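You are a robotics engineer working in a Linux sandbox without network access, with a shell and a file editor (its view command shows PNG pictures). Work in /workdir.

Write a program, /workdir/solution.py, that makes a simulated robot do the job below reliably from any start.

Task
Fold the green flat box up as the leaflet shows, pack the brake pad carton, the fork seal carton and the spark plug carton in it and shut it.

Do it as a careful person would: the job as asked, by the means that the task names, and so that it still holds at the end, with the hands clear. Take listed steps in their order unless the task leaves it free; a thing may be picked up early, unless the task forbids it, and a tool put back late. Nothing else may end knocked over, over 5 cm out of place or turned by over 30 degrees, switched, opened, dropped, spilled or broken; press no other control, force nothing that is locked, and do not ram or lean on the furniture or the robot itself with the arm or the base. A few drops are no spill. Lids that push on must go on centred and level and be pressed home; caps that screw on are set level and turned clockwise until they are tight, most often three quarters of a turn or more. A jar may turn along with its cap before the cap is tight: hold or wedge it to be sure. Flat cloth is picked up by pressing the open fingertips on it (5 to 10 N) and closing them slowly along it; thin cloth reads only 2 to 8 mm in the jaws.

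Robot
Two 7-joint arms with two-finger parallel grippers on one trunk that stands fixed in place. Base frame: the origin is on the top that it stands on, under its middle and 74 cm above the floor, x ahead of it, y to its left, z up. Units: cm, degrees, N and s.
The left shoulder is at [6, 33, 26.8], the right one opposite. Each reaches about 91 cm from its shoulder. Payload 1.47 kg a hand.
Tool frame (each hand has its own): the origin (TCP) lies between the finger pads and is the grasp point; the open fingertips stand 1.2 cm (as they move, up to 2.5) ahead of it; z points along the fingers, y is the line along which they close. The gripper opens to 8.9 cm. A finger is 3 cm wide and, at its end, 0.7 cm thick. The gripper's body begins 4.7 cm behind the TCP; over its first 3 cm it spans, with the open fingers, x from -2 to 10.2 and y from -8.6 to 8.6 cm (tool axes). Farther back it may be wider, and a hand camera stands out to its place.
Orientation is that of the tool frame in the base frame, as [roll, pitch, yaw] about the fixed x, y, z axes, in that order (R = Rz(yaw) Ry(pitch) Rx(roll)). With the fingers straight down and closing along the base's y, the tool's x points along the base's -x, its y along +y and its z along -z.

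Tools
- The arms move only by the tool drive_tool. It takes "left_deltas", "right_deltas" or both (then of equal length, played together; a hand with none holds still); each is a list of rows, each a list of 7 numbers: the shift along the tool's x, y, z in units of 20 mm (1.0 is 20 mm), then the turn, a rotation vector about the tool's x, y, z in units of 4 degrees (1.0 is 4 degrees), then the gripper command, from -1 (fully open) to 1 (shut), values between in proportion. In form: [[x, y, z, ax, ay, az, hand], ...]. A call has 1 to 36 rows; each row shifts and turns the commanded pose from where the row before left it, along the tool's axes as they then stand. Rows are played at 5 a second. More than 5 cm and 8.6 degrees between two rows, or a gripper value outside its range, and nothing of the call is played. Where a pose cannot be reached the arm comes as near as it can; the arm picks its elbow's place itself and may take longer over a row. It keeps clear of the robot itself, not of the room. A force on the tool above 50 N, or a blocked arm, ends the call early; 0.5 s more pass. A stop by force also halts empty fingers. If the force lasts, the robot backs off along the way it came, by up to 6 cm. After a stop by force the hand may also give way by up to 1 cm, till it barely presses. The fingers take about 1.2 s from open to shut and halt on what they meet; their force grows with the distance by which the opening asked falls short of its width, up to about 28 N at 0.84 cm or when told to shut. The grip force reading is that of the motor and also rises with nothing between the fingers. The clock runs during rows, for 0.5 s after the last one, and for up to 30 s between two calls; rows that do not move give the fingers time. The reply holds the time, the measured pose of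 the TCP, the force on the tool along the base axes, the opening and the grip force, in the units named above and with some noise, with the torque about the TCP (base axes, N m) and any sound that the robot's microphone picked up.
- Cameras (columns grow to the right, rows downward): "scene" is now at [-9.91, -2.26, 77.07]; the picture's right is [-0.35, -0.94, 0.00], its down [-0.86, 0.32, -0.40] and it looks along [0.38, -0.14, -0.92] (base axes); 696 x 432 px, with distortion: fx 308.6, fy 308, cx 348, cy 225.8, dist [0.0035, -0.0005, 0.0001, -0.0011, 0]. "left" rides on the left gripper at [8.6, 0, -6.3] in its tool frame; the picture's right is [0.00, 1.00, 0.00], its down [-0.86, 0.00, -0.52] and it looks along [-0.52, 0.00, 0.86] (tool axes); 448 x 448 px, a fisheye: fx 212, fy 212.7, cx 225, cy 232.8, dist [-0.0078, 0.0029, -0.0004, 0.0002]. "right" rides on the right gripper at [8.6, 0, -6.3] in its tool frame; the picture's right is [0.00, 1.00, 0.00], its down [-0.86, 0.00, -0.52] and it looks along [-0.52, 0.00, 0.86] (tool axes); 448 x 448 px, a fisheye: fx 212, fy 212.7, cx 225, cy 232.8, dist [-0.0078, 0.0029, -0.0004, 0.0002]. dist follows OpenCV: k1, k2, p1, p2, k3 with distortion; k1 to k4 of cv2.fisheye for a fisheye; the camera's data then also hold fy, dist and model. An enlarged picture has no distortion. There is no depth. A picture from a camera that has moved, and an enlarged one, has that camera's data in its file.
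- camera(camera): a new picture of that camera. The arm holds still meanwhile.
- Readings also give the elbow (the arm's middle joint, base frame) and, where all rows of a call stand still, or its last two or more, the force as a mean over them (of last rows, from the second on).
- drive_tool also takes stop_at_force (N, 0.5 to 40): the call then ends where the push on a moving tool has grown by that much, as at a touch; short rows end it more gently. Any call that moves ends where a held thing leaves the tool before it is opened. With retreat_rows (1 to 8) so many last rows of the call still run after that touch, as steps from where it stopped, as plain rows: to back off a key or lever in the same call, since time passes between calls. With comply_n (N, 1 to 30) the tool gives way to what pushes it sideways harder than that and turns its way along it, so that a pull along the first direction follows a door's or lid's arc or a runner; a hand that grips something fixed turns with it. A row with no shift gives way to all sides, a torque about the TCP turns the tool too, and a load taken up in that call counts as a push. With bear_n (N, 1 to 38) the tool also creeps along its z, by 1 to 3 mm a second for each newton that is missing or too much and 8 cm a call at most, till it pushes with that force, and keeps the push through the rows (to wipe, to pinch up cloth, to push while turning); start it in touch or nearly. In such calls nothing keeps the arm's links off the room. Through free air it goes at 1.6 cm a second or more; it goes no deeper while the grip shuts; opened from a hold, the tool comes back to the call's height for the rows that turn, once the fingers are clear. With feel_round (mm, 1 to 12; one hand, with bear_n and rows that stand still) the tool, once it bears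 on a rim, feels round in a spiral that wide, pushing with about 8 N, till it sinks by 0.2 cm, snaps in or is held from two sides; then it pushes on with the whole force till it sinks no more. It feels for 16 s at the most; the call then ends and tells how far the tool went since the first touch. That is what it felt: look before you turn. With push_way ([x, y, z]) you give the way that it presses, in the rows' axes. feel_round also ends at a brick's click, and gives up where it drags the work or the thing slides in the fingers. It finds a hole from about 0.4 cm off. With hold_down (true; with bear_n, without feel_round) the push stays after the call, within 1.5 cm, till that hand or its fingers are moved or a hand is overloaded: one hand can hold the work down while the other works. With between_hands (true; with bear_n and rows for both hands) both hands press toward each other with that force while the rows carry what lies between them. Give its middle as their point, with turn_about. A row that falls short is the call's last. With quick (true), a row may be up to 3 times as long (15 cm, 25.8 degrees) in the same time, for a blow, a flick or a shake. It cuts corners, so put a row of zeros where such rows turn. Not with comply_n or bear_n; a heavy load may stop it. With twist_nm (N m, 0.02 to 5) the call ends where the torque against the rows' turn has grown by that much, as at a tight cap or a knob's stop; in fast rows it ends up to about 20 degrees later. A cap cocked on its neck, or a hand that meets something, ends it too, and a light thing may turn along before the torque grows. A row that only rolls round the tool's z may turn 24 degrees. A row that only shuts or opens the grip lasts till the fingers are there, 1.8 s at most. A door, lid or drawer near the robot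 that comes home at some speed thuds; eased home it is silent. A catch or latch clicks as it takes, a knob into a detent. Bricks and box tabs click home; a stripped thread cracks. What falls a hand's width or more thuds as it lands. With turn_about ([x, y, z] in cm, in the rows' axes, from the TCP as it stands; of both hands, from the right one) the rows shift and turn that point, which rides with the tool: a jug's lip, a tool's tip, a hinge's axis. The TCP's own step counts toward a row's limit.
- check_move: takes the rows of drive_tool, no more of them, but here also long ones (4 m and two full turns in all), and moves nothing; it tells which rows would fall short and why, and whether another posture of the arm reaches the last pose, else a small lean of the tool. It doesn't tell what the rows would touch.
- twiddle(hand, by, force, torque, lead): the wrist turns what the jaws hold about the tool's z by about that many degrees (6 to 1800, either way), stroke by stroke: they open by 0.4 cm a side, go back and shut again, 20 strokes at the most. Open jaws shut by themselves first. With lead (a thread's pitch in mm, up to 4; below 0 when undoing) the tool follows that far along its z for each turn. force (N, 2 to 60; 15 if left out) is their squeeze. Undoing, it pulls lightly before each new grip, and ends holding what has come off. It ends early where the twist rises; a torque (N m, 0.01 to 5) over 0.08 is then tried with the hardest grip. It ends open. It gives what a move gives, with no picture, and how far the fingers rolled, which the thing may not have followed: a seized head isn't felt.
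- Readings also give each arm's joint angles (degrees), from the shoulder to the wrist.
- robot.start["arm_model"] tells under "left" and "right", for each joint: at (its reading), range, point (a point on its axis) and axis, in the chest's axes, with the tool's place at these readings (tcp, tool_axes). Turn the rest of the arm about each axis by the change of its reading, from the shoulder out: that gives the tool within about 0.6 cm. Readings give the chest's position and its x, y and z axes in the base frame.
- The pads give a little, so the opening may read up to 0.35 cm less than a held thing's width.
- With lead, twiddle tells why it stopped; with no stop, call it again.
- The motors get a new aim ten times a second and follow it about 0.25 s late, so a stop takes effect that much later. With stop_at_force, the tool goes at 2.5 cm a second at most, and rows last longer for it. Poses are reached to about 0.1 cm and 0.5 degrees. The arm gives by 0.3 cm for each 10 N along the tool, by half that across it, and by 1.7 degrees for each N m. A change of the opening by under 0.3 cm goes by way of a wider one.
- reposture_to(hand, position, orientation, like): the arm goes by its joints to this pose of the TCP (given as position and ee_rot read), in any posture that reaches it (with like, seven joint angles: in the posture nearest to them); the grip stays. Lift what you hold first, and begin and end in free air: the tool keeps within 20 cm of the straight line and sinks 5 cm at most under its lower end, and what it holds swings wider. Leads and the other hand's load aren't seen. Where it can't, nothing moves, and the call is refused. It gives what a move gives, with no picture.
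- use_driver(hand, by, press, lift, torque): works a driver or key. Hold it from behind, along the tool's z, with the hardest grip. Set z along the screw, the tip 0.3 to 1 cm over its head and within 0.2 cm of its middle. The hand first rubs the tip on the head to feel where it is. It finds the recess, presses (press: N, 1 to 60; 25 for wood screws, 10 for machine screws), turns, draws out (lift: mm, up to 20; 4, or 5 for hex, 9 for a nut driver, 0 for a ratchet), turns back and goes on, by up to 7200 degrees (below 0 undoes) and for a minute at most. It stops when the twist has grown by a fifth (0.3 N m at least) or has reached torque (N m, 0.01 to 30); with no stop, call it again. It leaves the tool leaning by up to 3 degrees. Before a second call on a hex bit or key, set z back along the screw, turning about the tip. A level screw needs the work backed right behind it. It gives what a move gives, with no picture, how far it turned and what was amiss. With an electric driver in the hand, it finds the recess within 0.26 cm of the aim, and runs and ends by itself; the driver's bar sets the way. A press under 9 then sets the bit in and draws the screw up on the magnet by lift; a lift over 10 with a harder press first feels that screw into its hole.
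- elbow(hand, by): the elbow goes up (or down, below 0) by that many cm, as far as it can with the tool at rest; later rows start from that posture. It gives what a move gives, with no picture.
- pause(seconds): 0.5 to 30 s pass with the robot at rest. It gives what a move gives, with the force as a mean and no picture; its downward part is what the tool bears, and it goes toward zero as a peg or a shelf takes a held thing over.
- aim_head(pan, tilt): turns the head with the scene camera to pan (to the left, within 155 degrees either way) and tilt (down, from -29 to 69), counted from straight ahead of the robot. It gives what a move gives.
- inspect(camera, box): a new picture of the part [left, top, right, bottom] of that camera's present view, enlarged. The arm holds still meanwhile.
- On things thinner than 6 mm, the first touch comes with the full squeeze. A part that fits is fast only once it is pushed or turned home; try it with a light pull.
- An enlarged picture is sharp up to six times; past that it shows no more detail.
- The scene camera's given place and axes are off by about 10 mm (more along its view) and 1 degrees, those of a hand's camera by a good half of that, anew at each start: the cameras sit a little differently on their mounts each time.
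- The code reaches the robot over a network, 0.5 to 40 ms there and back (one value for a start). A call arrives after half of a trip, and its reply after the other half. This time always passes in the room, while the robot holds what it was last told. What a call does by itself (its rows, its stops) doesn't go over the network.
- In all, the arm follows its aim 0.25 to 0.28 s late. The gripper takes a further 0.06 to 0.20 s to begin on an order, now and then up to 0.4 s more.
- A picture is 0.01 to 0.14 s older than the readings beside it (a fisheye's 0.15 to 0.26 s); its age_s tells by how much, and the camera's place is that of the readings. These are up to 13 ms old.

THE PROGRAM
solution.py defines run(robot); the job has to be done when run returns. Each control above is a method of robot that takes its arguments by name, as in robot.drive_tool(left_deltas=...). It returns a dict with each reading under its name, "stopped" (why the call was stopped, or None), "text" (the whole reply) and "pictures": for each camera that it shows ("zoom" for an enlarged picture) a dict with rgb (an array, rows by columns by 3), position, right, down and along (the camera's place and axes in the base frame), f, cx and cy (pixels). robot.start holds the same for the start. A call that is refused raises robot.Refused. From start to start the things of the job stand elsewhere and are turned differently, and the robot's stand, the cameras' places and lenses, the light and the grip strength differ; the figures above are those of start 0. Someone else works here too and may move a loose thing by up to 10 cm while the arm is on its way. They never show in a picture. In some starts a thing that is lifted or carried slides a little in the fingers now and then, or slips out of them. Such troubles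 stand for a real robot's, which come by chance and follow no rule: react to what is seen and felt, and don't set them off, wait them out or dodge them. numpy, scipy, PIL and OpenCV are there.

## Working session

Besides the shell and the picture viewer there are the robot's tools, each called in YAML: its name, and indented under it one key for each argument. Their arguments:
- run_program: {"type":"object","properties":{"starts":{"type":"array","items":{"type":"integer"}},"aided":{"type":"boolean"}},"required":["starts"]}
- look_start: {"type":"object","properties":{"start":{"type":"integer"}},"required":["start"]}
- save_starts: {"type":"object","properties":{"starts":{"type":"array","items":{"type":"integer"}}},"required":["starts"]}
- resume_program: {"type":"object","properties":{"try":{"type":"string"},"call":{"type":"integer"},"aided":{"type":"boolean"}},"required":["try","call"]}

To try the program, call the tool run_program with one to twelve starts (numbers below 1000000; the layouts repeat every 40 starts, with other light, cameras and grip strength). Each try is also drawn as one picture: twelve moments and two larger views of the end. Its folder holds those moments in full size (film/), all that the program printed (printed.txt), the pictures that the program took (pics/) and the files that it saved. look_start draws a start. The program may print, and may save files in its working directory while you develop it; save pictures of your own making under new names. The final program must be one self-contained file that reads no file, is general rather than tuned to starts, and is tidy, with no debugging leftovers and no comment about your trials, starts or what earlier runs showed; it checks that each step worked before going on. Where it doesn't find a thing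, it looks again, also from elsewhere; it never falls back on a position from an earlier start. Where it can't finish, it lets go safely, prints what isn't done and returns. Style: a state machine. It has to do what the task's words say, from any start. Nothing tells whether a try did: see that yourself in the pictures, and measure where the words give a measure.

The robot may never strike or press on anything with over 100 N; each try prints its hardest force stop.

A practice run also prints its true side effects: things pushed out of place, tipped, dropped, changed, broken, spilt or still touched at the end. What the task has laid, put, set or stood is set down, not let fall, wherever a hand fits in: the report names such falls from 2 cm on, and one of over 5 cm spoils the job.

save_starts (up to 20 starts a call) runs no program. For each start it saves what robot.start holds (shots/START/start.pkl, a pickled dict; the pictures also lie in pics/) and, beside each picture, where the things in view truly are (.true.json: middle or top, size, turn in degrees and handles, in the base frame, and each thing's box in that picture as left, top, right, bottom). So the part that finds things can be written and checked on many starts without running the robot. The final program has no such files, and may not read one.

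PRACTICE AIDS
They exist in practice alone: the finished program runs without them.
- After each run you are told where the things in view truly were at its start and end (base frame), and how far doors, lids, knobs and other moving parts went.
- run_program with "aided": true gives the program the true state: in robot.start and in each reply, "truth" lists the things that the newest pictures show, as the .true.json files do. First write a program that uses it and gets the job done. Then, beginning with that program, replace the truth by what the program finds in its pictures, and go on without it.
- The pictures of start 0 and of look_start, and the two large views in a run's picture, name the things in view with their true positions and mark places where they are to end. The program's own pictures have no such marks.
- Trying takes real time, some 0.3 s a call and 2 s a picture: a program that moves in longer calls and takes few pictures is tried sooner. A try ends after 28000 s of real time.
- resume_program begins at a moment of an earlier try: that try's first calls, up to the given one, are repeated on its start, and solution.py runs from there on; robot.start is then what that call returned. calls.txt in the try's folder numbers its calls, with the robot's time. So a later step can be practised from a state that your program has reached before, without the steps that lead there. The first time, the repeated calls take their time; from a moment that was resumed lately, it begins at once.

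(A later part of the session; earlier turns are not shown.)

run_program:
  starts: [0,23,7,9,15,27,12,8,2,3]
  aided: true

```text
start 0: the program ran to its end; ended at 1058 s after 722 calls; force stops 0; side effects: none; picture: runs/064_start0/film.png
truly, at the start (base frame, cm): green flat box middle [25.7, -28.0, 0.2], turned -58.0 degrees; brake pad carton middle [20.3, -5.2, 1.1], turned -177.0 degrees; green flat box inside top [25.8, -27.9, 0.3], turned -58.0 degrees; fork seal carton middle [21.6, 7.3, 1.0], turned 25.0 degrees; spark plug carton middle [7.7, -10.0, 1.2], turned -66.0 degrees; box leaflet middle [56.0, 2.9, 13.3], turned -45.0 degrees; green flat box left lid wing middle [37.5, -7.4, 0.2], turned to 0.0 degrees (shut 90.0, open 0.0); green flat box lid middle [43.1, -17.0, 0.2], turned to 0.0 degrees (shut 90.0, open 0.0); green flat box left back ear middle [28.1, -12.2, 0.2], turned to 0.0 degrees (shut 90.0, open 0.0); green flat box lid flap middle [51.2, -11.8, 0.2], turned to 0.0 degrees (shut 90.0, open 0.0); green flat box back wall middle [34.6, -22.3, 0.2], turned to -0.0 degrees (shut 90.0, open 0.0); green flat box right side middle [32.1, -38.2, 0.2], turned to 0.0 degrees (shut 90.0, open 0.0); green flat box right back ear middle [41.0, -32.5, 0.2], turned to 0.0 degrees (shut 90.0, open 0.0); green flat box right lid wing middle [49.3, -26.1, 0.2], turned to 0.0 degrees (shut 90.0, open 0.0); green flat box left side middle [19.2, -17.8, 0.2], turned to 0.0 degrees (shut 90.0, open 0.0); green flat box right front ear middle [23.0, -43.9, 0.2], turned to -0.0 degrees (shut 90.0, open 0.0)
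truly, at the end (base frame, cm): green flat box back wall middle [33.7, -24.4, 2.6], turned to 87.5 degrees (shut 90.0, open 0.0); green flat box lid middle [34.7, -16.9, 4.6], turned to 94.9 degrees (shut 90.0, open 0.0); green flat box right lid wing middle [25.8, -15.5, 2.8], turned to 95.0 degrees (shut 90.0, open 0.0); green flat box right side middle [25.3, -14.9, 2.6], turned to 89.7 degrees (shut 90.0, open 0.0); green flat box left side middle [44.4, -17.5, 2.6], turned to 89.7 degrees (shut 90.0, open 0.0); green flat box wall top middle [35.9, -8.4, 5.0], turned to 89.5 degrees (shut 90.0, open 0.0); green flat box lid flap middle [35.8, -9.2, 2.3], turned to 84.8 degrees (shut 90.0, open 0.0); green flat box inner wall middle [35.8, -8.8, 2.6], turned to 89.7 degrees (shut 90.0, open 0.0); green flat box front wall middle [35.9, -8.1, 2.6], turned to 89.4 degrees (shut 90.0, open 0.0)
truly, parts that move: green flat box left lid wing turns from 90 (shut) to 0 (open) degrees: 0 at the start, 0 to 160.7 on the way, 90.3 at the end; green flat box lid turns from 90 (shut) to 0 (open) degrees: 0 at the start, -7.1 to 94.9 on the way, 94.9 at the end; green flat box left back ear turns from 90 (shut) to 0 (open) degrees: 0 at the start, -34.4 to 147.2 on the way, 90 at the end; green flat box lid flap turns from 90 (shut) to 0 (open) degrees: 0 at the start, 0 to 109.3 on the way, 84.8 at the end; green flat box back wall turns from 90 (shut) to 0 (open) degrees: -0 at the start, -0.4 to 90.6 on the way, 87.5 at the end; green flat box right side turns from 90 (shut) to 0 (open) degrees: 0 at the start, 0 to 143.7 on the way, 89.7 at the end; green flat box right back ear turns from 90 (shut) to 0 (open) degrees: 0 at the start, -20.8 to 144.8 on the way, 89.5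 at the end; green flat box right lid wing turns from 90 (shut) to 0 (open) degrees: 0 at the start, 0 to 162.3 on the way, 95 at the end

start 23: the program crashed; ended at 1313 s after 899 calls; force stops 0; side effects: none; picture: runs/064_start23/film.png
truly, at the start (base frame, cm): green flat box middle [29.4, -33.4, 0.2], turned -34.0 degrees; brake pad carton middle [25.3, 3.2, 1.1], turned 61.0 degrees; green flat box inside top [29.4, -33.2, 0.3], turned -34.0 degrees; fork seal carton middle [8.9, -15.7, 1.0], turned -144.0 degrees; spark plug carton middle [12.0, -7.8, 1.2], turned -28.0 degrees; box leaflet middle [55.4, 0.6, 13.3], turned -41.0 degrees; green flat box lid flap middle [46.1, -8.2, 0.2], turned to 0.0 degrees (shut 90.0, open 0.0); green flat box lid middle [40.8, -16.2, 0.2], turned to 0.0 degrees (shut 90.0, open 0.0); green flat box right front ear middle [33.4, -49.0, 0.2], turned to -0.0 degrees (shut 90.0, open 0.0); green flat box left lid wing middle [31.8, -9.8, 0.2], turned to 0.0 degrees (shut 90.0, open 0.0); green flat box right lid wing middle [50.2, -22.1, 0.2], turned to 0.0 degrees (shut 90.0, open 0.0); green flat box right side middle [39.4, -40.1, 0.2], turned to 0.0 degrees (shut 90.0, open 0.0); green flat box back wall middle [35.2, -24.6, 0.2], turned to -0.0 degrees (shut 90.0, open 0.0); green flat box front wall middle [23.5, -42.2, 0.2], turned to -0.0 degrees (shut 90.0, open 0.0); green flat box left back ear middle [25.2, -18.0, 0.2], turned to 0.0 degrees (shut 90.0, open 0.0); green flat box wall top middle [22.0, -44.5, 0.2], turned to -0.0 degrees (shut 90.0, open 0.0)
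truly, at the end (base frame, cm): green flat box middle [29.4, -36.3, 0.2], turned -14.0 degrees; brake pad carton middle [27.1, 30.0, 1.1], turned -90.0 degrees; green flat box inside top [29.4, -36.1, 0.3], turned -14.0 degrees; fork seal carton middle [11.7, 12.0, 1.0], turned -180.0 degrees; spark plug carton middle [30.2, 17.9, 1.2], turned -180.0 degrees; green flat box left lid wing middle [25.7, -13.8, 2.0], turned to 95.3 degrees (shut 90.0, open 0.0); green flat box lid middle [34.4, -16.3, 0.2], turned to 0.0 degrees (shut 90.0, open 0.0); green flat box right lid wing middle [45.2, -18.7, 0.2], turned to 0.1 degrees (shut 90.0, open 0.0); green flat box lid flap middle [36.8, -7.0, 0.2], turned to 0.2 degrees (shut 90.0, open 0.0); green flat box back wall middle [32.0, -26.1, 0.2], turned to -0.0 degrees (shut 90.0, open 0.0); green flat box left back ear middle [24.6, -26.5, 2.6], turned to 78.8 degrees (shut 90.0, open 0.0); green flat box right back ear middle [38.1, -30.1, 2.6], turned to 82.8 degrees (shut 90.0, open 0.0); box leaflet middle [56.2, 2.2, 13.3], turned -41.0 degrees; green flat box left side middle [20.0, -33.9, 2.6], turned to 89.8 degrees (shut 90.0, open 0.0); green flat box right side middle [38.7, -38.7, 2.6], turned to 89.8 degrees (shut 90.0, open 0.0)
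truly, parts that move: green flat box lid flap turns from 90 (shut) to 0 (open) degrees: 0 at the start, 0 to 0.2 on the way, 0.2 at the end; green flat box lid turns from 90 (shut) to 0 (open) degrees: 0 at the start, -0.2 to 0.2 on the way, 0 at the end; green flat box right front ear turns from 90 (shut) to 0 (open) degrees: -0 at the start, -27.9 to 142.5 on the way, 89.6 at the end; green flat box left lid wing turns from 90 (shut) to 0 (open) degrees: 0 at the start, 0 to 161.2 on the way, 95.3 at the end; green flat box right lid wing turns from 90 (shut) to 0 (open) degrees: 0 at the start, 0 to 0.1 on the way, 0.1 at the end; green flat box right side turns from 90 (shut) to 0 (open) degrees: 0 at the start, 0 to 146.6 on the way, 89.8 at the end; green flat box back wall turns from 90 (shut) to 0 (open) degrees: -0 at the start, -0.1 to 0.5 on the way, -0 at the end; green flat box front wall turns from 90 (shut) to 0 (open) degrees: -0 at the start, -0.1 to 90.7 on the way, 89.4 at the end
too many calls

start 7: the program ran to its end; ended at 1147 s after 769 calls; force stops 0; side effects: none; picture: runs/064_start7/film.png
truly, at the start (base frame, cm): green flat box middle [29.7, 40.5, 0.2], turned 124.0 degrees; brake pad carton middle [34.6, 10.1, 1.1], turned -21.0 degrees; green flat box inside top [29.6, 40.4, 0.3], turned 124.0 degrees; fork seal carton middle [13.0, 8.7, 1.0], turned 113.0 degrees; spark plug carton middle [23.5, 3.4, 1.2], turned -145.0 degrees; green flat box right front ear middle [32.0, 56.5, 0.2], turned to -0.0 degrees (shut 90.0, open 0.0); green flat box front wall middle [38.5, 46.4, 0.2], turned to -0.0 degrees (shut 90.0, open 0.0); green flat box wall top middle [40.8, 47.9, 0.2], turned to -0.0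 degrees (shut 90.0, open 0.0); green flat box inner wall middle [43.1, 49.4, 0.2], turned to 0.0 degrees (shut 90.0, open 0.0); green flat box right side middle [23.0, 50.5, 0.2], turned to 0.0 degrees (shut 90.0, open 0.0); green flat box left front ear middle [45.4, 36.4, 0.2], turned to -0.0 degrees (shut 90.0, open 0.0); green flat box left side middle [36.4, 30.5, 0.2], turned to 0.0 degrees (shut 90.0, open 0.0); green flat box right back ear middle [14.3, 44.7, 0.2], turned to 0.0 degrees (shut 90.0, open 0.0); green flat box back wall middle [20.9, 34.6, 0.2], turned to -0.0 degrees (shut 90.0, open 0.0); green flat box left back ear middle [27.7, 24.6, 0.2], turned to 0.0 degrees (shut 90.0, open 0.0)
truly, at the end (base frame, cm): green flat box wall top middle [36.9, -25.2, 4.9], turned to 93.0 degrees (shut 90.0, open 0.0); green flat box front wall middle [36.9, -25.5, 2.6], turned to 89.4 degrees (shut 90.0, open 0.0); green flat box inner wall middle [36.9, -24.8, 2.6], turned to 86.1 degrees (shut 90.0, open 0.0); green flat box left side middle [26.6, -18.1, 2.6], turned to 89.6 degrees (shut 90.0, open 0.0); green flat box left lid wing middle [27.2, -17.6, 2.8], turned to 93.2 degrees (shut 90.0, open 0.0); green flat box lid middle [36.2, -16.7, 4.6], turned to 94.7 degrees (shut 90.0, open 0.0); green flat box back wall middle [35.6, -9.1, 2.6], turned to 87.7 degrees (shut 90.0, open 0.0)
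truly, parts that move: green flat box right front ear turns from 90 (shut) to 0 (open) degrees: -0 at the start, -38.6 to 141.8 on the way, 89.6 at the end; green flat box front wall turns from 90 (shut) to 0 (open) degrees: -0 at the start, -0 to 90.6 on the way, 89.4 at the end; green flat box wall top turns from 90 (shut) to 0 (open) degrees: -0 at the start, -0 to 98.2 on the way, 93 at the end; green flat box inner wall turns from 90 (shut) to 0 (open) degrees: 0 at the start, -1 to 108.8 on the way, 86.1 at the end; green flat box right side turns from 90 (shut) to 0 (open) degrees: 0 at the start, 0 to 149.3 on the way, 89.6 at the end; green flat box left front ear turns from 90 (shut) to 0 (open) degrees: -0 at the start, -27.9 to 139.4 on the way, 89.6 at the end; green flat box left side turns from 90 (shut) to 0 (open) degrees: 0 at the start, 0 to 146.7 on the way, 89.6 at the end; green flat box right back ear turns from 90 (shut) to 0 (open) degrees: 0 at the start, -38.5 to 149.6 on the way, 89.4 at the end

start 9: the program crashed; ended at 1207 s after 810 calls; force stops 2, the hardest at 50 N; side effects: none; picture: runs/064_start9/film.png
truly, at the start (base frame, cm): green flat box middle [25.5, 42.3, 0.2], turned 58.0 degrees; brake pad carton middle [32.8, 13.6, 1.1], turned -35.0 degrees; green flat box inside top [25.4, 42.4, 0.3], turned 58.0 degrees; fork seal carton middle [4.8, 11.7, 1.0], turned -44.0 degrees; spark plug carton middle [24.2, 0.7, 1.2], turned -148.0 degrees; green flat box right front ear middle [41.1, 46.8, 0.2], turned to -0.0 degrees (shut 90.0, open 0.0); green flat box right side middle [32.0, 52.5, 0.2], turned to 0.0 degrees (shut 90.0, open 0.0); green flat box front wall middle [34.5, 36.7,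 0.2], turned to -0.0 degrees (shut 90.0, open 0.0); green flat box right back ear middle [23.1, 58.1, 0.2], turned to 0.0 degrees (shut 90.0, open 0.0); green flat box wall top middle [36.8, 35.2, 0.2], turned to -0.0 degrees (shut 90.0, open 0.0); green flat box inner wall middle [39.1, 33.8, 0.2], turned to -0.0 degrees (shut 90.0, open 0.0); green flat box left front ear middle [28.2, 26.4, 0.2], turned to -0.0 degrees (shut 90.0, open 0.0); green flat box back wall middle [16.6, 47.9, 0.2], turned to -0.0 degrees (shut 90.0, open 0.0); green flat box right lid wing middle [13.7, 62.8, 0.2], turned to 0.0 degrees (shut 90.0, open 0.0)
truly, at the end (base frame, cm): green flat box middle [37.5, -23.8, 0.2], turned -2.0 degrees; brake pad carton middle [40.1, -26.1, 1.4], turned -2.0 degrees; green flat box inside top [37.5, -23.6, 0.3], turned -2.0 degrees; fork seal carton middle [32.7, -21.7, 1.3], turned 178.0 degrees; spark plug carton middle [41.0, -20.1, 1.5], turned 178.0 degrees; green flat box inner wall middle [37.2, -31.3, 2.6], turned to 89.8 degrees (shut 90.0, open 0.0); green flat box wall top middle [37.2, -31.7, 5.0], turned to 89.3 degrees (shut 90.0, open 0.0); green flat box front wall middle [37.2, -32.0, 2.6], turned to 89.4 degrees (shut 90.0, open 0.0); green flat box right front ear middle [43.9, -31.9, 2.6], turned to 89.6 degrees (shut 90.0, open 0.0); green flat box right side middle [47.2, -24.2, 2.6], turned to 89.6 degrees (shut 90.0, open 0.0); green flat box lid flap middle [38.6, 5.4, 1.9], turned to 59.9 degrees (shut 90.0, open 0.0); green flat box right back ear middle [44.8, -15.9, 2.6], turned to 83.6 degrees (shut 90.0, open 0.0); green flat box left side middle [27.8, -23.4, 2.6], turned to 89.2 degrees (shut 90.0, open 0.0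); green flat box back wall middle [37.9, -13.2, 0.2], turned to 0.0 degrees (shut 90.0, open 0.0); green flat box left back ear middle [30.8, -15.4, 2.6], turned to 83.6 degrees (shut 90.0, open 0.0); green flat box lid middle [38.2, -3.2, 0.2], turned to -0.0 degrees (shut 90.0, open 0.0)
truly, parts that move: green flat box right front ear turns from 90 (shut) to 0 (open) degrees: -0 at the start, -24.1 to 144 on the way, 89.6 at the end; green flat box right side turns from 90 (shut) to 0 (open) degrees: 0 at the start, 0 to 144.9 on the way, 89.6 at the end; green flat box front wall turns from 90 (shut) to 0 (open) degrees: -0 at the start, -0.1 to 90.7 on the way, 89.4 at the end; green flat box right back ear turns from 90 (shut) to 0 (open) degrees: 0 at the start, -24.1 to 146.3 on the way, 83.6 at the end; green flat box wall top turns from 90 (shut) to 0 (open) degrees: -0 at the start, -0 to 97.6 on the way, 89.3 at the end; green flat box inner wall turns from 90 (shut) to 0 (open) degrees: -0 at the start, -1.1 to 109.1 on the way, 89.8 at the end; green flat box left front ear turns from 90 (shut) to 0 (open) degrees: -0 at the start, -28.7 to 145.6 on the way, 89.6 at the end; green flat box back wall turns from 90 (shut) to 0 (open) degrees: -0 at the start, -0.3 to 0.2 on the way, 0 at the end
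too many calls

start 15: the program ran to its end; ended at 1064 s after 734 calls; force stops 1, the hardest at 50 N; side effects: none; picture: runs/064_start15/film.png
truly, at the start (base frame, cm): green flat box middle [31.9, 23.1, 0.2], turned 68.0 degrees; brake pad carton middle [31.6, 2.6, 1.1], turned -164.0 degrees; green flat box inside top [31.7, 23.2, 0.3], turned 68.0 degrees; fork seal carton middle [10.9, 4.9, 1.0], turned -50.0 degrees; spark plug carton middle [25.5, -10.6, 1.2], turned 24.0 degrees; green flat box right side middle [36.4, 34.3, 0.2], turned to 0.0 degrees (shut 90.0, open 0.0); green flat box right front ear middle [46.4, 30.2, 0.2], turned to -0.0 degrees (shut 90.0, open 0.0); green flat box right back ear middle [26.7, 38.3, 0.2], turned to 0.0 degrees (shut 90.0, open 0.0); green flat box front wall middle [41.7, 19.1, 0.2], turned to -0.0 degrees (shut 90.0, open 0.0); green flat box wall top middle [44.2, 18.1, 0.2], turned to -0.0 degrees (shut 90.0, open 0.0); green flat box back wall middle [22.1, 27.1, 0.2], turned to -0.0 degrees (shut 90.0, open 0.0); green flat box inner wall middle [46.7, 17.1, 0.2], turned to 0.0 degrees (shut 90.0, open 0.0); green flat box left front ear middle [37.3, 7.9, 0.2], turned to -0.0 degrees (shut 90.0, open 0.0); green flat box right lid wing middle [16.7, 41.3, 0.2], turned to 0.0 degrees (shut 90.0, open 0.0); green flat box lid middle [12.8, 30.9, 0.2], turned to 0.0 degrees (shut 90.0, open 0.0); green flat box left side middle [27.3, 12.0, 0.2], turned to 0.0 degrees (shut 90.0, open 0.0)
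truly, at the end (base frame, cm): green flat box wall top middle [35.1, 29.2, 5.0], turned to 90.2 degrees (shut 90.0, open 0.0); green flat box front wall middle [35.1, 29.5, 2.6], turned to 89.4 degrees (shut 90.0, open 0.0); green flat box inner wall middle [35.1, 28.8, 2.6], turned to 89.1 degrees (shut 90.0, open 0.0); green flat box right side middle [25.2, 21.6, 2.6], turned to 89.6 degrees (shut 90.0, open 0.0); green flat box right lid wing middle [25.8, 21.2, 2.8], turned to 94.2 degrees (shut 90.0, open 0.0); green flat box lid middle [34.9, 20.7, 4.6], turned to 93.8 degrees (shut 90.0, open 0.0); green flat box back wall middle [34.7, 13.1, 2.6], turned to 88.6 degrees (shut 90.0, open 0.0)
truly, parts that move: green flat box right side turns from 90 (shut) to 0 (open) degrees: 0 at the start, 0 to 148 on the way, 89.6 at the end; green flat box right front ear turns from 90 (shut) to 0 (open) degrees: -0 at the start, -33.1 to 144.5 on the way, 89.6 at the end; green flat box right back ear turns from 90 (shut) to 0 (open) degrees: 0 at the start, -33 to 146.7 on the way, 89.5 at the end; green flat box front wall turns from 90 (shut) to 0 (open) degrees: -0 at the start, -0 to 90.7 on the way, 89.4 at the end; green flat box wall top turns from 90 (shut) to 0 (open) degrees: -0 at the start, -0 to 98.4 on the way, 90.2 at the end; green flat box back wall turns from 90 (shut) to 0 (open) degrees: -0 at the start, -0.2 to 90.6 on the way, 88.6 at the end; green flat box inner wall turns from 90 (shut) to 0 (open) degrees: 0 at the start, -1.1 to 108 on the way, 89.1 at the end; green flat box left front ear turns from 90 (shut) to 0 (open) degrees: -0 at the start, -27.9 to 147 on the way, 89.6 at the end

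start 27: the program ran to its end; ended at 1038 s after 707 calls; force stops 0; side effects: none; picture: runs/064_start27/film.png
truly, at the start (base frame, cm): green flat box middle [23.7, 24.1, 0.2], turned 66.0 degrees; brake pad carton middle [5.6, -10.6, 1.1], turned 138.0 degrees; green flat box inside top [23.5, 24.1, 0.3], turned 66.0 degrees; fork seal carton middle [11.6, 4.8, 1.0], turned -8.0 degrees; spark plug carton middle [21.5, -8.3, 1.2], turned 25.0 degrees; green flat box inner wall middle [38.3, 17.6, 0.2], turned to 0.0 degrees (shut 90.0, open 0.0); green flat box left front ear middle [28.6, 8.7, 0.2], turned to -0.0 degrees (shut 90.0, open 0.0); green flat box wall top middle [35.9, 18.7, 0.2], turned to -0.0 degrees (shut 90.0, open 0.0); green flat box front wall middle [33.4, 19.8, 0.2], turned to -0.0 degrees (shut 90.0, open 0.0); green flat box right side middle [28.6, 35.1, 0.2], turned to 0.0 degrees (shut 90.0, open 0.0); green flat box right back ear middle [19.0, 39.4, 0.2], turned to 0.0 degrees (shut 90.0, open 0.0); green flat box right front ear middle [38.4, 30.7, 0.2], turned to -0.0 degrees (shut 90.0, open 0.0); green flat box left side middle [18.8, 13.1, 0.2], turned to 0.0 degrees (shut 90.0, open 0.0); green flat box right lid wing middle [9.1, 42.7, 0.2], turned to 0.0 degrees (shut 90.0, open 0.0)
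truly, at the end (base frame, cm): green flat box middle [35.4, 15.5, 0.2], turned 176.0 degrees; green flat box wall top middle [35.9, 23.3, 5.0], turned to 90.1 degrees (shut 90.0, open 0.0); green flat box front wall middle [36.0, 23.6, 2.6], turned to 89.4 degrees (shut 90.0, open 0.0); green flat box inner wall middle [35.9, 23.0, 2.6], turned to 89.8 degrees (shut 90.0, open 0.0); green flat box right side middle [25.8, 16.1, 2.6], turned to 89.6 degrees (shut 90.0, open 0.0); green flat box right lid wing middle [26.4, 15.7, 2.8], turned to 95.3 degrees (shut 90.0, open 0.0); green flat box lid middle [35.4, 14.8, 4.6], turned to 94.4 degrees (shut 90.0, open 0.0); green flat box back wall middle [34.8, 7.3, 2.6], turned to 87.9 degrees (shut 90.0, open 0.0); green flat box left side middle [45.1, 14.8, 2.6], turned to 89.6 degrees (shut 90.0, open 0.0)
truly, parts that move: green flat box inner wall turns from 90 (shut) to 0 (open) degrees: 0 at the start, -0.9 to 108.6 on the way, 89.8 at the end; green flat box left front ear turns from 90 (shut) to 0 (open) degrees: -0 at the start, -27.9 to 144 on the way, 89.6 at the end; green flat box wall top turns from 90 (shut) to 0 (open) degrees: -0 at the start, -0 to 97.4 on the way, 90.1 at the end; green flat box front wall turns from 90 (shut) to 0 (open) degrees: -0 at the start, -0.1 to 91 on the way, 89.4 at the end; green flat box right side turns from 90 (shut) to 0 (open) degrees: 0 at the start, 0 to 145 on the way, 89.6 at the end; green flat box right back ear turns from 90 (shut) to 0 (open) degrees: 0 at the start, -24.4 to 141.6 on the way, 89.4 at the end; green flat box right front ear turns from 90 (shut) to 0 (open) degrees: -0 at the start, -24.4 to 144 on the way, 89.6 at the end; green flat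 box left side turns from 90 (shut) to 0 (open) degrees: 0 at the start, 0 to 146.7 on the way, 89.6 at the end

start 12: the program crashed; ended at 1233 s after 856 calls; force stops 0; side effects: order box lid is still touched; picture: runs/064_start12/film.png
truly, at the start (base frame, cm): green flat box middle [64.2, 49.3, 0.2], turned 6.0 degrees; brake pad carton middle [39.4, 27.8, 1.1], turned -144.0 degrees; green flat box inside top [64.1, 49.5, 0.3], turned 6.0 degrees; fork seal carton middle [43.5, 44.0, 1.0], turned 59.0 degrees; spark plug carton middle [53.8, 24.9, 1.2], turned 116.0 degrees; green flat box left side middle [52.2, 48.1, 0.2], turned to 0.0 degrees (shut 90.0, open 0.0); green flat box left back ear middle [51.1, 58.5, 0.2], turned to 0.0 degrees (shut 90.0, open 0.0); green flat box left front ear middle [53.3, 37.4, 0.2], turned to -0.0 degrees (shut 90.0, open 0.0); green flat box left lid wing middle [51.0, 69.0, 0.2], turned to 0.0 degrees (shut 90.0, open 0.0); green flat box back wall middle [63.1, 59.8, 0.2], turned to -0.0 degrees (shut 90.0, open 0.0); box leaflet middle [33.1, 76.9, 13.3], turned 46.0 degrees; green flat box front wall middle [65.3, 38.8, 0.2], turned to -0.0 degrees (shut 90.0, open 0.0); green flat box wall top middle [65.5, 36.1, 0.2], turned to -0.0 degrees (shut 90.0, open 0.0); green flat box inner wall middle [65.8, 33.4, 0.2], turned to 0.0 degrees (shut 90.0, open 0.0); green flat box lid middle [62.0, 69.8, 0.2], turned to 0.0 degrees (shut 90.0, open 0.0); green flat box right side middle [76.2, 50.6, 0.2], turned to 0.0 degrees (shut 90.0, open 0.0)
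truly, at the end (base frame, cm): green flat box middle [36.5, 28.2, 0.2], turned 177.0 degrees; brake pad carton middle [33.8, 30.4, 1.4], turned -3.0 degrees; fork seal carton middle [40.8, 25.8, 1.3], turned 177.0 degrees; spark plug carton middle [33.2, 24.5, 1.5], turned 177.0 degrees; green flat box lid middle [36.3, 25.3, 10.6], turned to 42.5 degrees (shut 90.0, open 0.0); green flat box wall top middle [36.9, 36.1, 5.0], turned to 83.5 degrees (shut 90.0, open 0.0); green flat box front wall middle [37.0, 36.4, 2.6], turned to 89.4 degrees (shut 90.0, open 0.0); green flat box inner wall middle [36.9, 35.7, 2.7], turned to 95.6 degrees (shut 90.0, open 0.0); green flat box back wall middle [36.0, 20.1, 2.6], turned to 90.5 degrees (shut 90.0, open 0.0); green flat box lid flap middle [36.7, 32.5, 15.8], turned to 57.3 degrees (shut 90.0, open 0.0); green flat box right lid wing middle [27.5, 27.4, 9.5], turned to 96.5 degrees (shut 90.0, open 0.0); green flat box left lid wing middle [45.6, 26.4, 9.5], turned to 90.3 degrees (shut 90.0, open 0.0); green flat box right back ear middle [29.1, 20.8, 2.6], turned to 90.0 degrees (shut 90.0, open 0.0); green flat box left back ear middle [43.0, 20.0, 2.6], turned to 90.0 degrees (shut 90.0, open 0.0); green flat box left side middle [46.2, 27.7, 2.6], turned to 89.4 degrees (shut 90.0, open 0.0); green flat box right side middle [26.8, 28.8, 2.6], turned to 88.9 degrees (shut 90.0, open 0.0)
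truly, parts that move: green flat box left side turns from 90 (shut) to 0 (open) degrees: 0 at the start, 0 to 146.7 on the way, 89.4 at the end; green flat box left back ear turns from 90 (shut) to 0 (open) degrees: 0 at the start, -27.9 to 147.9 on the way, 90 at the end; green flat box left front ear turns from 90 (shut) to 0 (open) degrees: -0 at the start, -27.9 to 144.9 on the way, 89.6 at the end; green flat box left lid wing turns from 90 (shut) to 0 (open) degrees: 0 at the start, 0 to 162.8 on the way, 90.3 at the end; green flat box back wall turns from 90 (shut) to 0 (open) degrees: -0 at the start, -0.2 to 90.5 on the way, 90.5 at the end; green flat box front wall turns from 90 (shut) to 0 (open) degrees: -0 at the start, -0 to 90.6 on the way, 89.4 at the end; green flat box wall top turns from 90 (shut) to 0 (open) degrees: -0 at the start, -0 to 92.9 on the way, 83.5 at the end; green flat box inner wall turns from 90 (shut) to 0 (open) degrees: 0 at the start, -0.7 to 108.9 on the way, 95.6 at the end
too many calls

start 8: the program ran to its end; ended at 1158 s after 798 calls; force stops 0; side effects: none; picture: runs/064_start8/film.png
truly, at the start (base frame, cm): green flat box middle [45.3, -57.2, 0.2], turned -42.0 degrees; brake pad carton middle [38.1, -23.2, 1.1], turned 88.0 degrees; green flat box inside top [45.4, -57.1, 0.3], turned -42.0 degrees; fork seal carton middle [49.4, -25.4, 1.0], turned -25.0 degrees; spark plug carton middle [31.3, -40.5, 1.2], turned 74.0 degrees; green flat box inner wall middle [34.6, -69.1, 0.2], turned to 0.0 degrees (shut 90.0, open 0.0); green flat box left front ear middle [29.2, -57.1, 0.2], turned to -0.0 degrees (shut 90.0, open 0.0); green flat box wall top middle [36.4, -67.1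, 0.2], turned to -0.0 degrees (shut 90.0, open 0.0); green flat box front wall middle [38.2, -65.1, 0.2], turned to -0.0 degrees (shut 90.0, open 0.0); box leaflet middle [75.3, -17.6, 13.3], turned -45.0 degrees; green flat box left lid wing middle [51.1, -34.3, 0.2], turned to 0.0 degrees (shut 90.0, open 0.0); green flat box left side middle [36.3, -49.1, 0.2], turned to 0.0 degrees (shut 90.0, open 0.0); green flat box right front ear middle [47.0, -73.3, 0.2], turned to -0.0 degrees (shut 90.0, open 0.0); green flat box left back ear middle [43.4, -41.3, 0.2], turned to 0.0 degrees (shut 90.0, open 0.0); green flat box lid flap middle [65.6, -34.8, 0.2], turned to 0.0 degrees (shut 90.0, open 0.0)
truly, at the end (base frame, cm): green flat box wall top middle [33.6, -36.3, 5.0], turned to 89.4 degrees (shut 90.0, open 0.0); green flat box front wall middle [33.5, -36.6, 2.6], turned to 89.4 degrees (shut 90.0, open 0.0); green flat box inner wall middle [33.6, -35.9, 2.6], turned to 89.8 degrees (shut 90.0, open 0.0); green flat box left side middle [24.2, -28.1, 2.6], turned to 89.6 degrees (shut 90.0, open 0.0); green flat box left lid wing middle [24.8, -27.6, 2.8], turned to 93.6 degrees (shut 90.0, open 0.0); green flat box lid middle [33.9, -27.7, 4.6], turned to 94.7 degrees (shut 90.0, open 0.0); green flat box right side middle [43.5, -28.8, 2.6], turned to 89.6 degrees (shut 90.0, open 0.0); green flat box back wall middle [34.2, -20.2, 2.6], turned to 87.5 degrees (shut 90.0, open 0.0)
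truly, parts that move: green flat box inner wall turns from 90 (shut) to 0 (open) degrees: 0 at the start, -1.6 to 108.9 on the way, 89.8 at the end; green flat box left front ear turns from 90 (shut) to 0 (open) degrees: -0 at the start, -28.6 to 146.8 on the way, 89.6 at the end; green flat box wall top turns from 90 (shut) to 0 (open) degrees: -0 at the start, -0 to 98.1 on the way, 89.4 at the end; green flat box front wall turns from 90 (shut) to 0 (open) degrees: -0 at the start, -0 to 90.7 on the way, 89.4 at the end; green flat box left lid wing turns from 90 (shut) to 0 (open) degrees: 0 at the start, 0 to 159.1 on the way, 93.6 at the end; green flat box left side turns from 90 (shut) to 0 (open) degrees: 0 at the start, 0 to 146.9 on the way, 89.6 at the end; green flat box right front ear turns from 90 (shut) to 0 (open) degrees: -0 at the start, -25.7 to 148.1 on the way, 89.6 at the end; green flat box left back ear turns from 90 (shut) to 0 (open) degrees: 0 at the start, -28.5 to 144.7 on the way, 89.5 at the end

start 2: the program crashed; ended at 1257 s after 815 calls; force stops 0; side effects: none; picture: runs/064_start2/film.png
truly, at the start (base frame, cm): green flat box middle [36.9, -56.5, 0.2], turned -44.0 degrees; brake pad carton middle [29.1, -39.1, 1.1], turned -152.0 degrees; green flat box inside top [37.1, -56.4, 0.3], turned -44.0 degrees; fork seal carton middle [57.0, -22.5, 1.0], turned -52.0 degrees; spark plug carton middle [44.6, -22.6, 1.2], turned -125.0 degrees; green flat box inner wall middle [25.7, -68.0, 0.2], turned to -0.0 degrees (shut 90.0, open 0.0); green flat box wall top middle [27.6, -66.1, 0.2], turned to -0.0 degrees (shut 90.0, open 0.0); green flat box left front ear middle [20.8, -55.8, 0.2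], turned to -0.0 degrees (shut 90.0, open 0.0); green flat box front wall middle [29.5, -64.1, 0.2], turned to -0.0 degrees (shut 90.0, open 0.0); green flat box right front ear middle [38.0, -72.7, 0.2], turned to -0.0 degrees (shut 90.0, open 0.0); green flat box left side middle [28.3, -48.1, 0.2], turned to 0.0 degrees (shut 90.0, open 0.0); green flat box left lid wing middle [43.7, -33.9, 0.2], turned to 0.0 degrees (shut 90.0, open 0.0)
truly, at the end (base frame, cm): green flat box middle [36.9, -56.5, 0.2], turned -44.0 degrees; brake pad carton middle [29.1, -39.1, 1.1], turned -152.0 degrees; green flat box inside top [37.1, -56.4, 0.3], turned -44.0 degrees; fork seal carton middle [30.4, 18.0, 1.0], turned -90.0 degrees; spark plug carton middle [44.6, -22.6, 1.2], turned -125.0 degrees
truly, parts that move: green flat box inner wall turns from 90 (shut) to 0 (open) degrees: -0 at the start, -0 to -0 on the way, -0 at the end; green flat box wall top turns from 90 (shut) to 0 (open) degrees: -0 at the start, -0 to -0 on the way, -0 at the end; green flat box left front ear turns from 90 (shut) to 0 (open) degrees: -0 at the start, -0 to -0 on the way, -0 at the end; green flat box front wall turns from 90 (shut) to 0 (open) degrees: -0 at the start, -0 to -0 on the way, -0 at the end; green flat box right front ear turns from 90 (shut) to 0 (open) degrees: -0 at the start, -0 to -0 on the way, -0 at the end; green flat box left side turns from 90 (shut) to 0 (open) degrees: 0 at the start, 0 to 0 on the way, 0 at the end; green flat box left lid wing turns from 90 (shut) to 0 (open) degrees: 0 at the start, 0 to 0 on the way, 0 at the end; green flat box lid flap turns from 90 (shut) to 0 (open) degrees: 0 at the start, 0 to 0 on the way, 0 at the end
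too many calls

start 3: the program crashed; ended at 1236 s after 847 calls; force stops 1, the hardest at 65 N; side effects: none; picture: runs/064_start3/film.png
truly, at the start (base frame, cm): green flat box middle [52.4, -65.6, 0.2], turned -40.0 degrees; brake pad carton middle [37.0, -27.9, 1.1], turned -156.0 degrees; green flat box inside top [52.5, -65.5, 0.3], turned -40.0 degrees; fork seal carton middle [49.3, -27.8, 1.0], turned 72.0 degrees; spark plug carton middle [34.3, -40.5, 1.2], turned 72.0 degrees; green flat box left back ear middle [49.9, -49.8, 0.2], turned to 0.0 degrees (shut 90.0, open 0.0); green flat box left side middle [43.1, -57.8, 0.2], turned to 0.0 degrees (shut 90.0, open 0.0); green flat box left lid wing middle [57.4, -42.5, 0.2], turned to 0.0 degrees (shut 90.0, open 0.0); green flat box left front ear middle [36.2, -66.0, 0.2], turned to -0.0 degrees (shut 90.0, open 0.0); green flat box back wall middle [59.2, -57.5, 0.2], turned to -0.0 degrees (shut 90.0, open 0.0); green flat box lid middle [65.7, -49.8, 0.2], turned to 0.0 degrees (shut 90.0, open 0.0); green flat box front wall middle [45.5, -73.7, 0.2], turned to -0.0 degrees (shut 90.0, open 0.0); green flat box wall top middle [43.8, -75.8, 0.2], turned to -0.0 degrees (shut 90.0, open 0.0); green flat box inner wall middle [42.0, -77.8, 0.2], turned to -0.0 degrees (shut 90.0, open 0.0); green flat box lid flap middle [71.8, -42.5, 0.2], turned to 0.0 degrees (shut 90.0, open 0.0); green flat box right back ear middle [68.4, -65.3, 0.2], turned to 0.0 degrees (shut 90.0, open 0.0)
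truly, at the end (base frame, cm): green flat box middle [35.0, -23.8, 0.2], turned -119.0 degrees; brake pad carton middle [32.2, -24.9, 1.4], turned 61.0 degrees; green flat box inside top [35.1, -23.8, 0.3], turned -119.0 degrees; fork seal carton middle [38.8, -20.5, 1.3], turned -117.0 degrees; spark plug carton middle [36.5, -28.1, 1.5], turned -124.0 degrees; green flat box wall top middle [28.1, -20.0, 5.0], turned to 86.4 degrees (shut 90.0, open 0.0); green flat box front wall middle [27.8, -19.8, 2.6], turned to 89.4 degrees (shut 90.0, open 0.0); green flat box inner wall middle [28.4, -20.1, 2.6], turned to 92.7 degrees (shut 90.0, open 0.0); green flat box lid flap middle [52.9, -33.7, 15.3], turned to 59.9 degrees (shut 90.0, open 0.0); green flat box left side middle [39.7, -15.3, 2.6], turned to 89.1 degrees (shut 90.0, open 0.0); green flat box right side middle [30.3, -32.2, 2.6], turned to 89.1 degrees (shut 90.0, open 0.0); green flat box left back ear middle [45.5, -21.6, 2.6], turned to 83.0 degrees (shut 90.0, open 0.0); green flat box left lid wing middle [53.2, -23.5, 8.4], turned to 95.3 degrees (shut 90.0, open 0.0); green flat box right back ear middle [38.8, -33.9, 2.6], turned to 81.3 degrees (shut 90.0, open 0.0); green flat box right lid wing middle [44.4, -39.3, 8.4], turned to 94.9 degrees (shut 90.0, open 0.0); green flat box lid middle [50.0, -32.1, 7.2], turned to 49.2 degrees (shut 90.0, open 0.0)
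truly, parts that move: green flat box left back ear turns from 90 (shut) to 0 (open) degrees: 0 at the start, -27.9 to 145.1 on the way, 83 at the end; green flat box left side turns from 90 (shut) to 0 (open) degrees: 0 at the start, 0 to 146.5 on the way, 89.1 at the end; green flat box left lid wing turns from 90 (shut) to 0 (open) degrees: 0 at the start, 0 to 161.1 on the way, 95.3 at the end; green flat box left front ear turns from 90 (shut) to 0 (open) degrees: -0 at the start, -27.9 to 151.5 on the way, 89.6 at the end; green flat box back wall turns from 90 (shut) to 0 (open) degrees: -0 at the start, -0.1 to 25 on the way, 7.3 at the end; green flat box lid turns from 90 (shut) to 0 (open) degrees: 0 at the start, -0.2 to 90.5 on the way, 49.2 at the end; green flat box front wall turns from 90 (shut) to 0 (open) degrees: -0 at the start, -0 to 90.7 on the way, 89.4 at the end; green flat box wall top turns from 90 (shut) to 0 (open) degrees: -0 at the start, -0 to 98.3 on the way, 86.4 at the end
too many calls
```

```bash
cd /workdir; cat /tmp/f1.txt /tmp/f2.txt | cut -c1-330 | tail -n +4; for s in 0 23 7 9 15 27 12 8 2 3; do echo "== $s"; grep -E "^[a-z_]+: |LIMIT|STOP|TEXT|Trace" runs/064_start$s/log.txt | cut -c1-150 | uniq -c | head -12; done
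```

```text
start 15 [32. 23. 68.] chart 82s: f:r[ 24. -57.] s:r[ 39. -63.] b:r[ 12. -66.]+-++++ RS(1). ->[35.  2. 18.] LS(4). LFE(4). RFE(3). LBE(4). ->[ 35. -31.  28.] RBE(4). FW(1). RLW(3). ->[ 35. -28.  -2.] LLW(5). LF(4). f:r s:r b:r L(4). | done 12 robot 676s calls 306 cpu 129s []
start 0 [ 26. -28. -58.] chart 43s: b:r[27. 21.] ->[ 35. -37. -58.].++++++ LS(3). ->[ 41. -31.  22.] ->[ 41. -31.  22.] RS(3). LFE(3). RBE(4). ->[ 32. -40. -38.] RFE(4). LBE(3). FW(2). ->[ 29. -37. -18.] LLW(4). RLW(4). ->[  38.  -22. -198.] ->[  38.  -22. -198.] LF(5). f:l s:l b:r L(4). | done 12 robot 729s calls 323 cpu 312s [
start 27 [24. 24. 66.] chart 512s: f:r[ 33. -45.] s:r[ 24. -57.] b:r[ 12. -66.]+-++++ LS(2). RS(0). ->[ 33.   0. 136.] LFE(4). RFE(4). LBE(4). RBE(4). ->[ 36.   0. 166.] FW(1). LLW(2). ->[ 36.  15. 176.] RLW(4). LF(3). f:r s:r b:r L(3). | done 12 robot 697s calls 317 cpu 623s []
start 36 [32. 26. 71.] chart 133s: f:r[ 18. -60.] s:r[ 33. -66.] b:r[ 21. -75.]+-++++ RS(1). ->[34.  2. 21.] LS(4). LFE(4). RFE(3). LBE(4). ->[ 34. -34.  21.] RBE(4). FW(1). RLW(3). ->[ 34. -22.   1.] LLW(3). LF(4). f:r s:r b:r L(4). | done 12 robot 697s calls 310 cpu 238s []
start 16 [32. 18. 62.] chart 142s: f:r[ 24. -57.] s:r[ 12. -66.] b:r[ 39. -60.]+-++++ LS(2). ->[ 26.  -8. -18.] RS(4). LFE(3). LBE(4). RBE(3). ->[ 35. -26.  12.] RFE(4). FW(1). RLW(4). ->[ 35. -26.  -8.] LLW(5). LF(5). f:r s:r b:r L(4). | done 12 robot 694s calls 313 cpu 235s [('clear_way LS', 'right', 15.5, -0.8, 0.0, 28)]
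start 8 [ 45. -57. -42.] chart 154s: f:r[24. 15.] s:r[39. 18.] b:l[ 12. -12.] ->[ 36. -39. -42.].++++++ RS(4). ->[  36.  -36. -102.] LS(4). LFE(4) RBE(4). ->[ 33. -39. -42.] RFE(4). LBE(4). FW(2). RLW(5). ->[ 33. -27.  -2.] LLW(3). LF(4). f:l s:l b:l L(4). | done 12 robot 708s calls 321 cpu 225s []
start 2 [ 37. -56. -44.] chart 126s: f:r[42.  3.] s:l[24.  0.] b:r[ 15. -12.] ->[ 37. -42. -44.].++++++ RS(2). ->[  34.  -38. -104.] LS(4). LFE(4) RBE(4). ->[ 34. -42. -34.] RFE(4). LBE(2). FW(2). RLW(4). ->[  40.  -18. -194.] ->[  40.  -18. -194.] LLW(4). LF(5) f:l s:l b:l L(4). | done 12 robot 732s calls 319 cpu 186s []
start 9 [26. 42. 58.] chart 127s: s:l[15. -6.] b:l[ 33. -30.] ->[38. 39. 58.].++++++ LS(4). RS(4). RFE(3) RBE(4) ->[38.  0.  8.] LFE(4). LBE(4). FW(1). RLW(3). ->[40. -9.  8.] LLW(4). LF(4). f:r s:l b:l L(4). | done 12 robot 625s calls 286 cpu 171s []
start 11 [ 32. -32. -69.] chart 42s: f:l[30. 21.] b:r[27. 33.]++++++ RS(4). ->[ 47. -26.  61.] LS(4). LFE(4) LBE(3) RBE(4). ->[ 32. -35. -19.] RFE(4). FW(1). LLW(5). RLW(5). ->[  35.  -17. -189.] ->[  35.  -17. -189.] LF(4). f:r s:r b:r L(4). | done 12 robot 679s calls 300 cpu 83s []
start 12 [64. 49.  6.] chart 126s: f:l[ 15. -12.] s:l[ 27. -18.] b:r[12. 12.] ->[43. 13.  6.].++++++ LS(4). RS(4). RFE(3) ->[  43.   34. -144.] LFE(4). LBE(3). RBE(4). FW(2). LLW(5). ->[ 37.  22. 176.] RLW(4). LF(4). f:l s:l b:r L(4). | done 12 robot 697s calls 316 cpu 170s []
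start 19 [ 28.  25. 102.] chart 82s: f:r[ 24. -57.] s:r[ 39. -60.] b:r[ 12. -66.] ->[ 37.  13. 102.].++++++ RS(3). LS(4). ->[34.  1. 32.] LFE(4). RFE(4). LBE(4). ->[ 34. -29.  32.] RBE(4). FW(1). RLW(3). ->[ 34. -29.  -8.] LLW(4). LF(5). f:r s:r b:r L(3). | done 12 robot 700s calls 318 cpu 494s []
start 24 [24. 20. 87.] chart 389s: f:r[ 24. -54.] s:r[ 39. -60.] b:r[ 12. -63.] ->[36. 11. 87.].++++++ LS(3). RS(3). ->[33.  2. 47.] LFE(4). RFE(4). LBE(4). RBE(4). ->[ 33. -28.  27.] FW(1). RLW(3). ->[ 36. -28.  -3.] LLW(4). LF(5). f:r s:r b:r L(4). | done 12 robot 686s calls 313 cpu 493s []
start 31 [30. 19. 92.] chart 141s: s:r[ 30. -57.] b:r[ 15. -60.]++++++ LS(1). ->[ 27.  -5. -18.] RS(4). LFE(3). LBE(3). RBE(3). ->[ 33. -26.  12.] RFE(4). FW(1). RLW(4). ->[ 36. -20.   2.] LLW(5). LF(4). f:r s:r b:r L(4). | done 12 robot 667s calls 293 cpu 225s []
start 33 [ 48. -65. -75.] chart 221s: f:r[15.  9.] s:r[27. 21.] b:r[30. 33.] ->[ 36. -41. -75.].++++++ RS(4). LS(4). RFE(3). ->[ 33. -14. -35.] LFE(3). LBE(4). RBE(4). ->[ 33. -29.  -5.] FW(1). LLW(5). RLW(4). LF(5). f:l s:r b:l L(3). | done 12 robot 711s calls 328 cpu 295s []
clear_way: no arm can set the brake pad carton aside
start 3 [ 52. -66. -40.] chart 189s: f:r[27. 24.] s:r[18. 15.] !! b:l[ 12. -12.] ->[ 34. -39. -40.].++++++ RS(3). ->[ 37. -39. -90.] LS(4). LFE(4). RFE(3). RBE(4). ->[ 34. -27.   0.] LBE(3). FW(1). LLW(4). RLW(3). LF(4). f:l s:r b:l L(4). | done 12 robot 725s calls 326 cpu 255s []
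start 22 [ 48. -52. -83.] chart 127s: f:r[27. 15.] s:l[12.  9.] b:l[ 12. -12.] ->[ 36. -37. -83.].++++++ LS(4). RS(4). LFE(3). RBE(3). ->[ 33. -40. -43.] RFE(4). LBE(4). FW(2). RLW(4). ->[ 33. -28.  -3.] LLW(3). LF(4). f:l s:r b:l L(3). | done 12 robot 690s calls 321 cpu 167s []
start 39 [ 47. -56. -20.] chart 152s: f:r[27. 18.] s:l[ 12. -12.] b:r[15.  9.] ->[ 38. -44. -20.].++++++ RS(2). ->[  35.  -40. -110.] LS(4). LFE(4) RBE(4). ->[ 35. -40. -30.] RFE(4). LBE(4). FW(2). RLW(5). ->[ 35. -26.   0.] LLW(4). LF(4). f:l s:l b:r L(4). | done 12 robot 695s calls 321 cpu 207s []
== 0
      1  STOP row 8 (right hand): the force on the tool changed by as much as was asked;
      1  STOP row 2 (right hand): the held thing left the tool; the commanded pose is no
      2  STOP row 1 (right hand): the held thing left the tool; the commanded pose is no
      1  TEXT heard: click, click
      2  STOP row 8 (left hand): the force on the tool changed by as much as was asked; 
      1  STOP row 8 (right hand): the force on the tool changed by as much as was asked;
== 23
      1  STOP row 8 (right hand): the force on the tool changed by as much as was asked;
      2  STOP row 8 (left hand): the force on the tool changed by as much as was asked; 
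      1 check: the left front ear stands at only 55 degrees
      2  STOP row 1 (right hand): the held thing left the tool; the commanded pose is no
      2  STOP row 2 (right hand): the held thing left the tool; the commanded pose is no
      2  STOP row 1 (right hand): the held thing left the tool; the commanded pose is no
      1  TEXT heard: click, click
      5 check: the wall top stands at only 55 degrees
      1 check: the inner wall stands at only 45 degrees
      1 LIMIT 898 2901.1508507728577
== 7
      1  STOP row 8 (right hand): the force on the tool changed by as much as was asked;
      1  STOP row 8 (left hand): the force on the tool changed by as much as was asked; 
      1  STOP row 8 (right hand): the force on the tool changed by as much as was asked;
      1 check: the right front ear stands at only 55 degrees
      1  STOP row 2 (right hand): the held thing left the tool; the commanded pose is no
      1  STOP row 1 (right hand): the held thing left the tool; the commanded pose is no
      1  TEXT heard: click, click
      1  STOP ght hand): the held thing left the tool; the commanded pose is now the mea
      1  TEXT heard: thud
      1 pack: the right arm was stopped on its way: stopped (right hand): the held thing left the tool; the commanded pose is now the measured one
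      1  STOP row 8 (right hand): the force on the tool changed by as much as was asked;
      1  STOP row 8 (left hand): the force on the tool changed by as much as was asked; 
== 9
      2  STOP row 8 (right hand): the force on the tool changed by as much as was asked;
      1  STOP row 7 (right hand): the force on the tool changed by as much as was asked;
      1  STOP row 4 (left hand): the force on the tool changed by as much as was asked; 
      1  STOP row 13 (left hand): the force on the tool changed by as much as was asked;
      1  STOP row 8 (right hand): the force on the tool changed by as much as was asked;
      1  STOP row 1 (right hand): the held thing left the tool; the commanded pose is no
      1  STOP row 2 (right hand): the held thing left the tool; the commanded pose is no
      1  STOP row 1 (left hand): the force on the tool passed its limit at 50 N (the rea
      1 fold: stopped in row 1 (left hand): the force on the tool passed its limit at 50 N (the readings are from after the stop); the commanded pose is now t
      1  STOP row 1 (left hand): the force on the tool passed its limit at 50 N (the rea
      1 fold: stopped in row 1 (left hand): the force on the tool passed its limit at 50 N (the readings are from after the stop); the commanded pose is now t
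      1  STOP row 2 (right hand): the held thing left the tool; the commanded pose is no
== 15
      1  STOP row 8 (left hand): the force on the tool changed by as much as was asked; 
      1  STOP row 6 (right hand): the force on the tool changed by as much as was asked;
      1  STOP row 8 (right hand): the force on the tool changed by as much as was asked;
      1  STOP row 2 (left hand): the held thing left the tool; the commanded pose is now
      1  STOP row 1 (left hand): the held thing left the tool; the commanded pose is now
      1  STOP row 1 (right hand): the force on the tool passed its limit at 50 N (the re
      1 fold: stopped in row 1 (right hand): the force on the tool passed its limit at 50 N (the readings are from after the stop); the commanded pose is now 
      1  STOP row 1 (left hand): the held thing left the tool; the commanded pose is now
      1  TEXT heard: click, click
      1  STOP row 8 (left hand): the force on the tool changed by as much as was asked; 
      1  STOP row 7 (right hand): the force on the tool changed by as much as was asked;
      1  STOP row 8 (right hand): the force on the tool changed by as much as was asked;
== 27
      3  STOP row 8 (right hand): the force on the tool changed by as much as was asked;
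      1  TEXT heard: click, click
      3  STOP row 8 (right hand): the force on the tool changed by as much as was asked;
== 12
      1  STOP row 8 (left hand): the force on the tool changed by as much as was asked; 
      1  STOP row 7 (left hand): the force on the tool changed by as much as was asked; 
      1  STOP row 8 (left hand): the force on the tool changed by as much as was asked; 
      1 check: the left back ear stands at only 1 degrees
      1  STOP row 8 (left hand): the force on the tool changed by as much as was asked; 
      1  STOP row 2 (left hand): the held thing left the tool; the commanded pose is now
      2  STOP row 1 (left hand): the held thing left the tool; the commanded pose is now
      1  STOP row 2 (left hand): the held thing left the tool; the commanded pose is now
      3  STOP row 1 (left hand): the held thing left the tool; the commanded pose is now
      1  TEXT heard: click, click
      1 check: the wall top stands at only 55 degrees
      1  STOP row 8 (left hand): the force on the tool changed by as much as was asked; 
== 8
      1  STOP row 8 (right hand): the force on the tool changed by as much as was asked;
      1  STOP row 7 (right hand): the force on the tool changed by as much as was asked;
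      1  STOP row 8 (left hand): the force on the tool changed by as much as was asked; 
      1  STOP row 2 (right hand): the held thing left the tool; the commanded pose is no
      1  TEXT heard: click, click
      1 check: the wall top stands at only 55 degrees
      1  STOP row 8 (left hand): the force on the tool changed by as much as was asked; 
      1  STOP row 7 (right hand): the force on the tool changed by as much as was asked;
      1  STOP row 8 (left hand): the force on the tool changed by as much as was asked; 
== 2
      1  STOP row 8 (right hand): the force on the tool changed by as much as was asked;
     14 clear_way: the spark plug carton is not where it was
      1 LIMIT 815 2900.6960940361023
== 3
      2  STOP row 8 (right hand): the force on the tool changed by as much as was asked;
      1 clear_way: the brake pad carton is not where it was
      1  STOP row 8 (left hand): the force on the tool changed by as much as was asked; 
      2  STOP row 2 (right hand): the held thing left the tool; the commanded pose is no
      3  STOP row 1 (right hand): the held thing left the tool; the commanded pose is no
      1  TEXT heard: click, click
      3  STOP row 8 (left hand): the force on the tool changed by as much as was asked; 
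      1  STOP row 10 (right hand): the force on the tool passed its limit at 65 N (the r
      1 fold: stopped in row 10 (right hand): the force on the tool passed its limit at 65 N (the readings are from after the stop); the commanded pose is now
      1 LIMIT 847 2906.7951085567474
```

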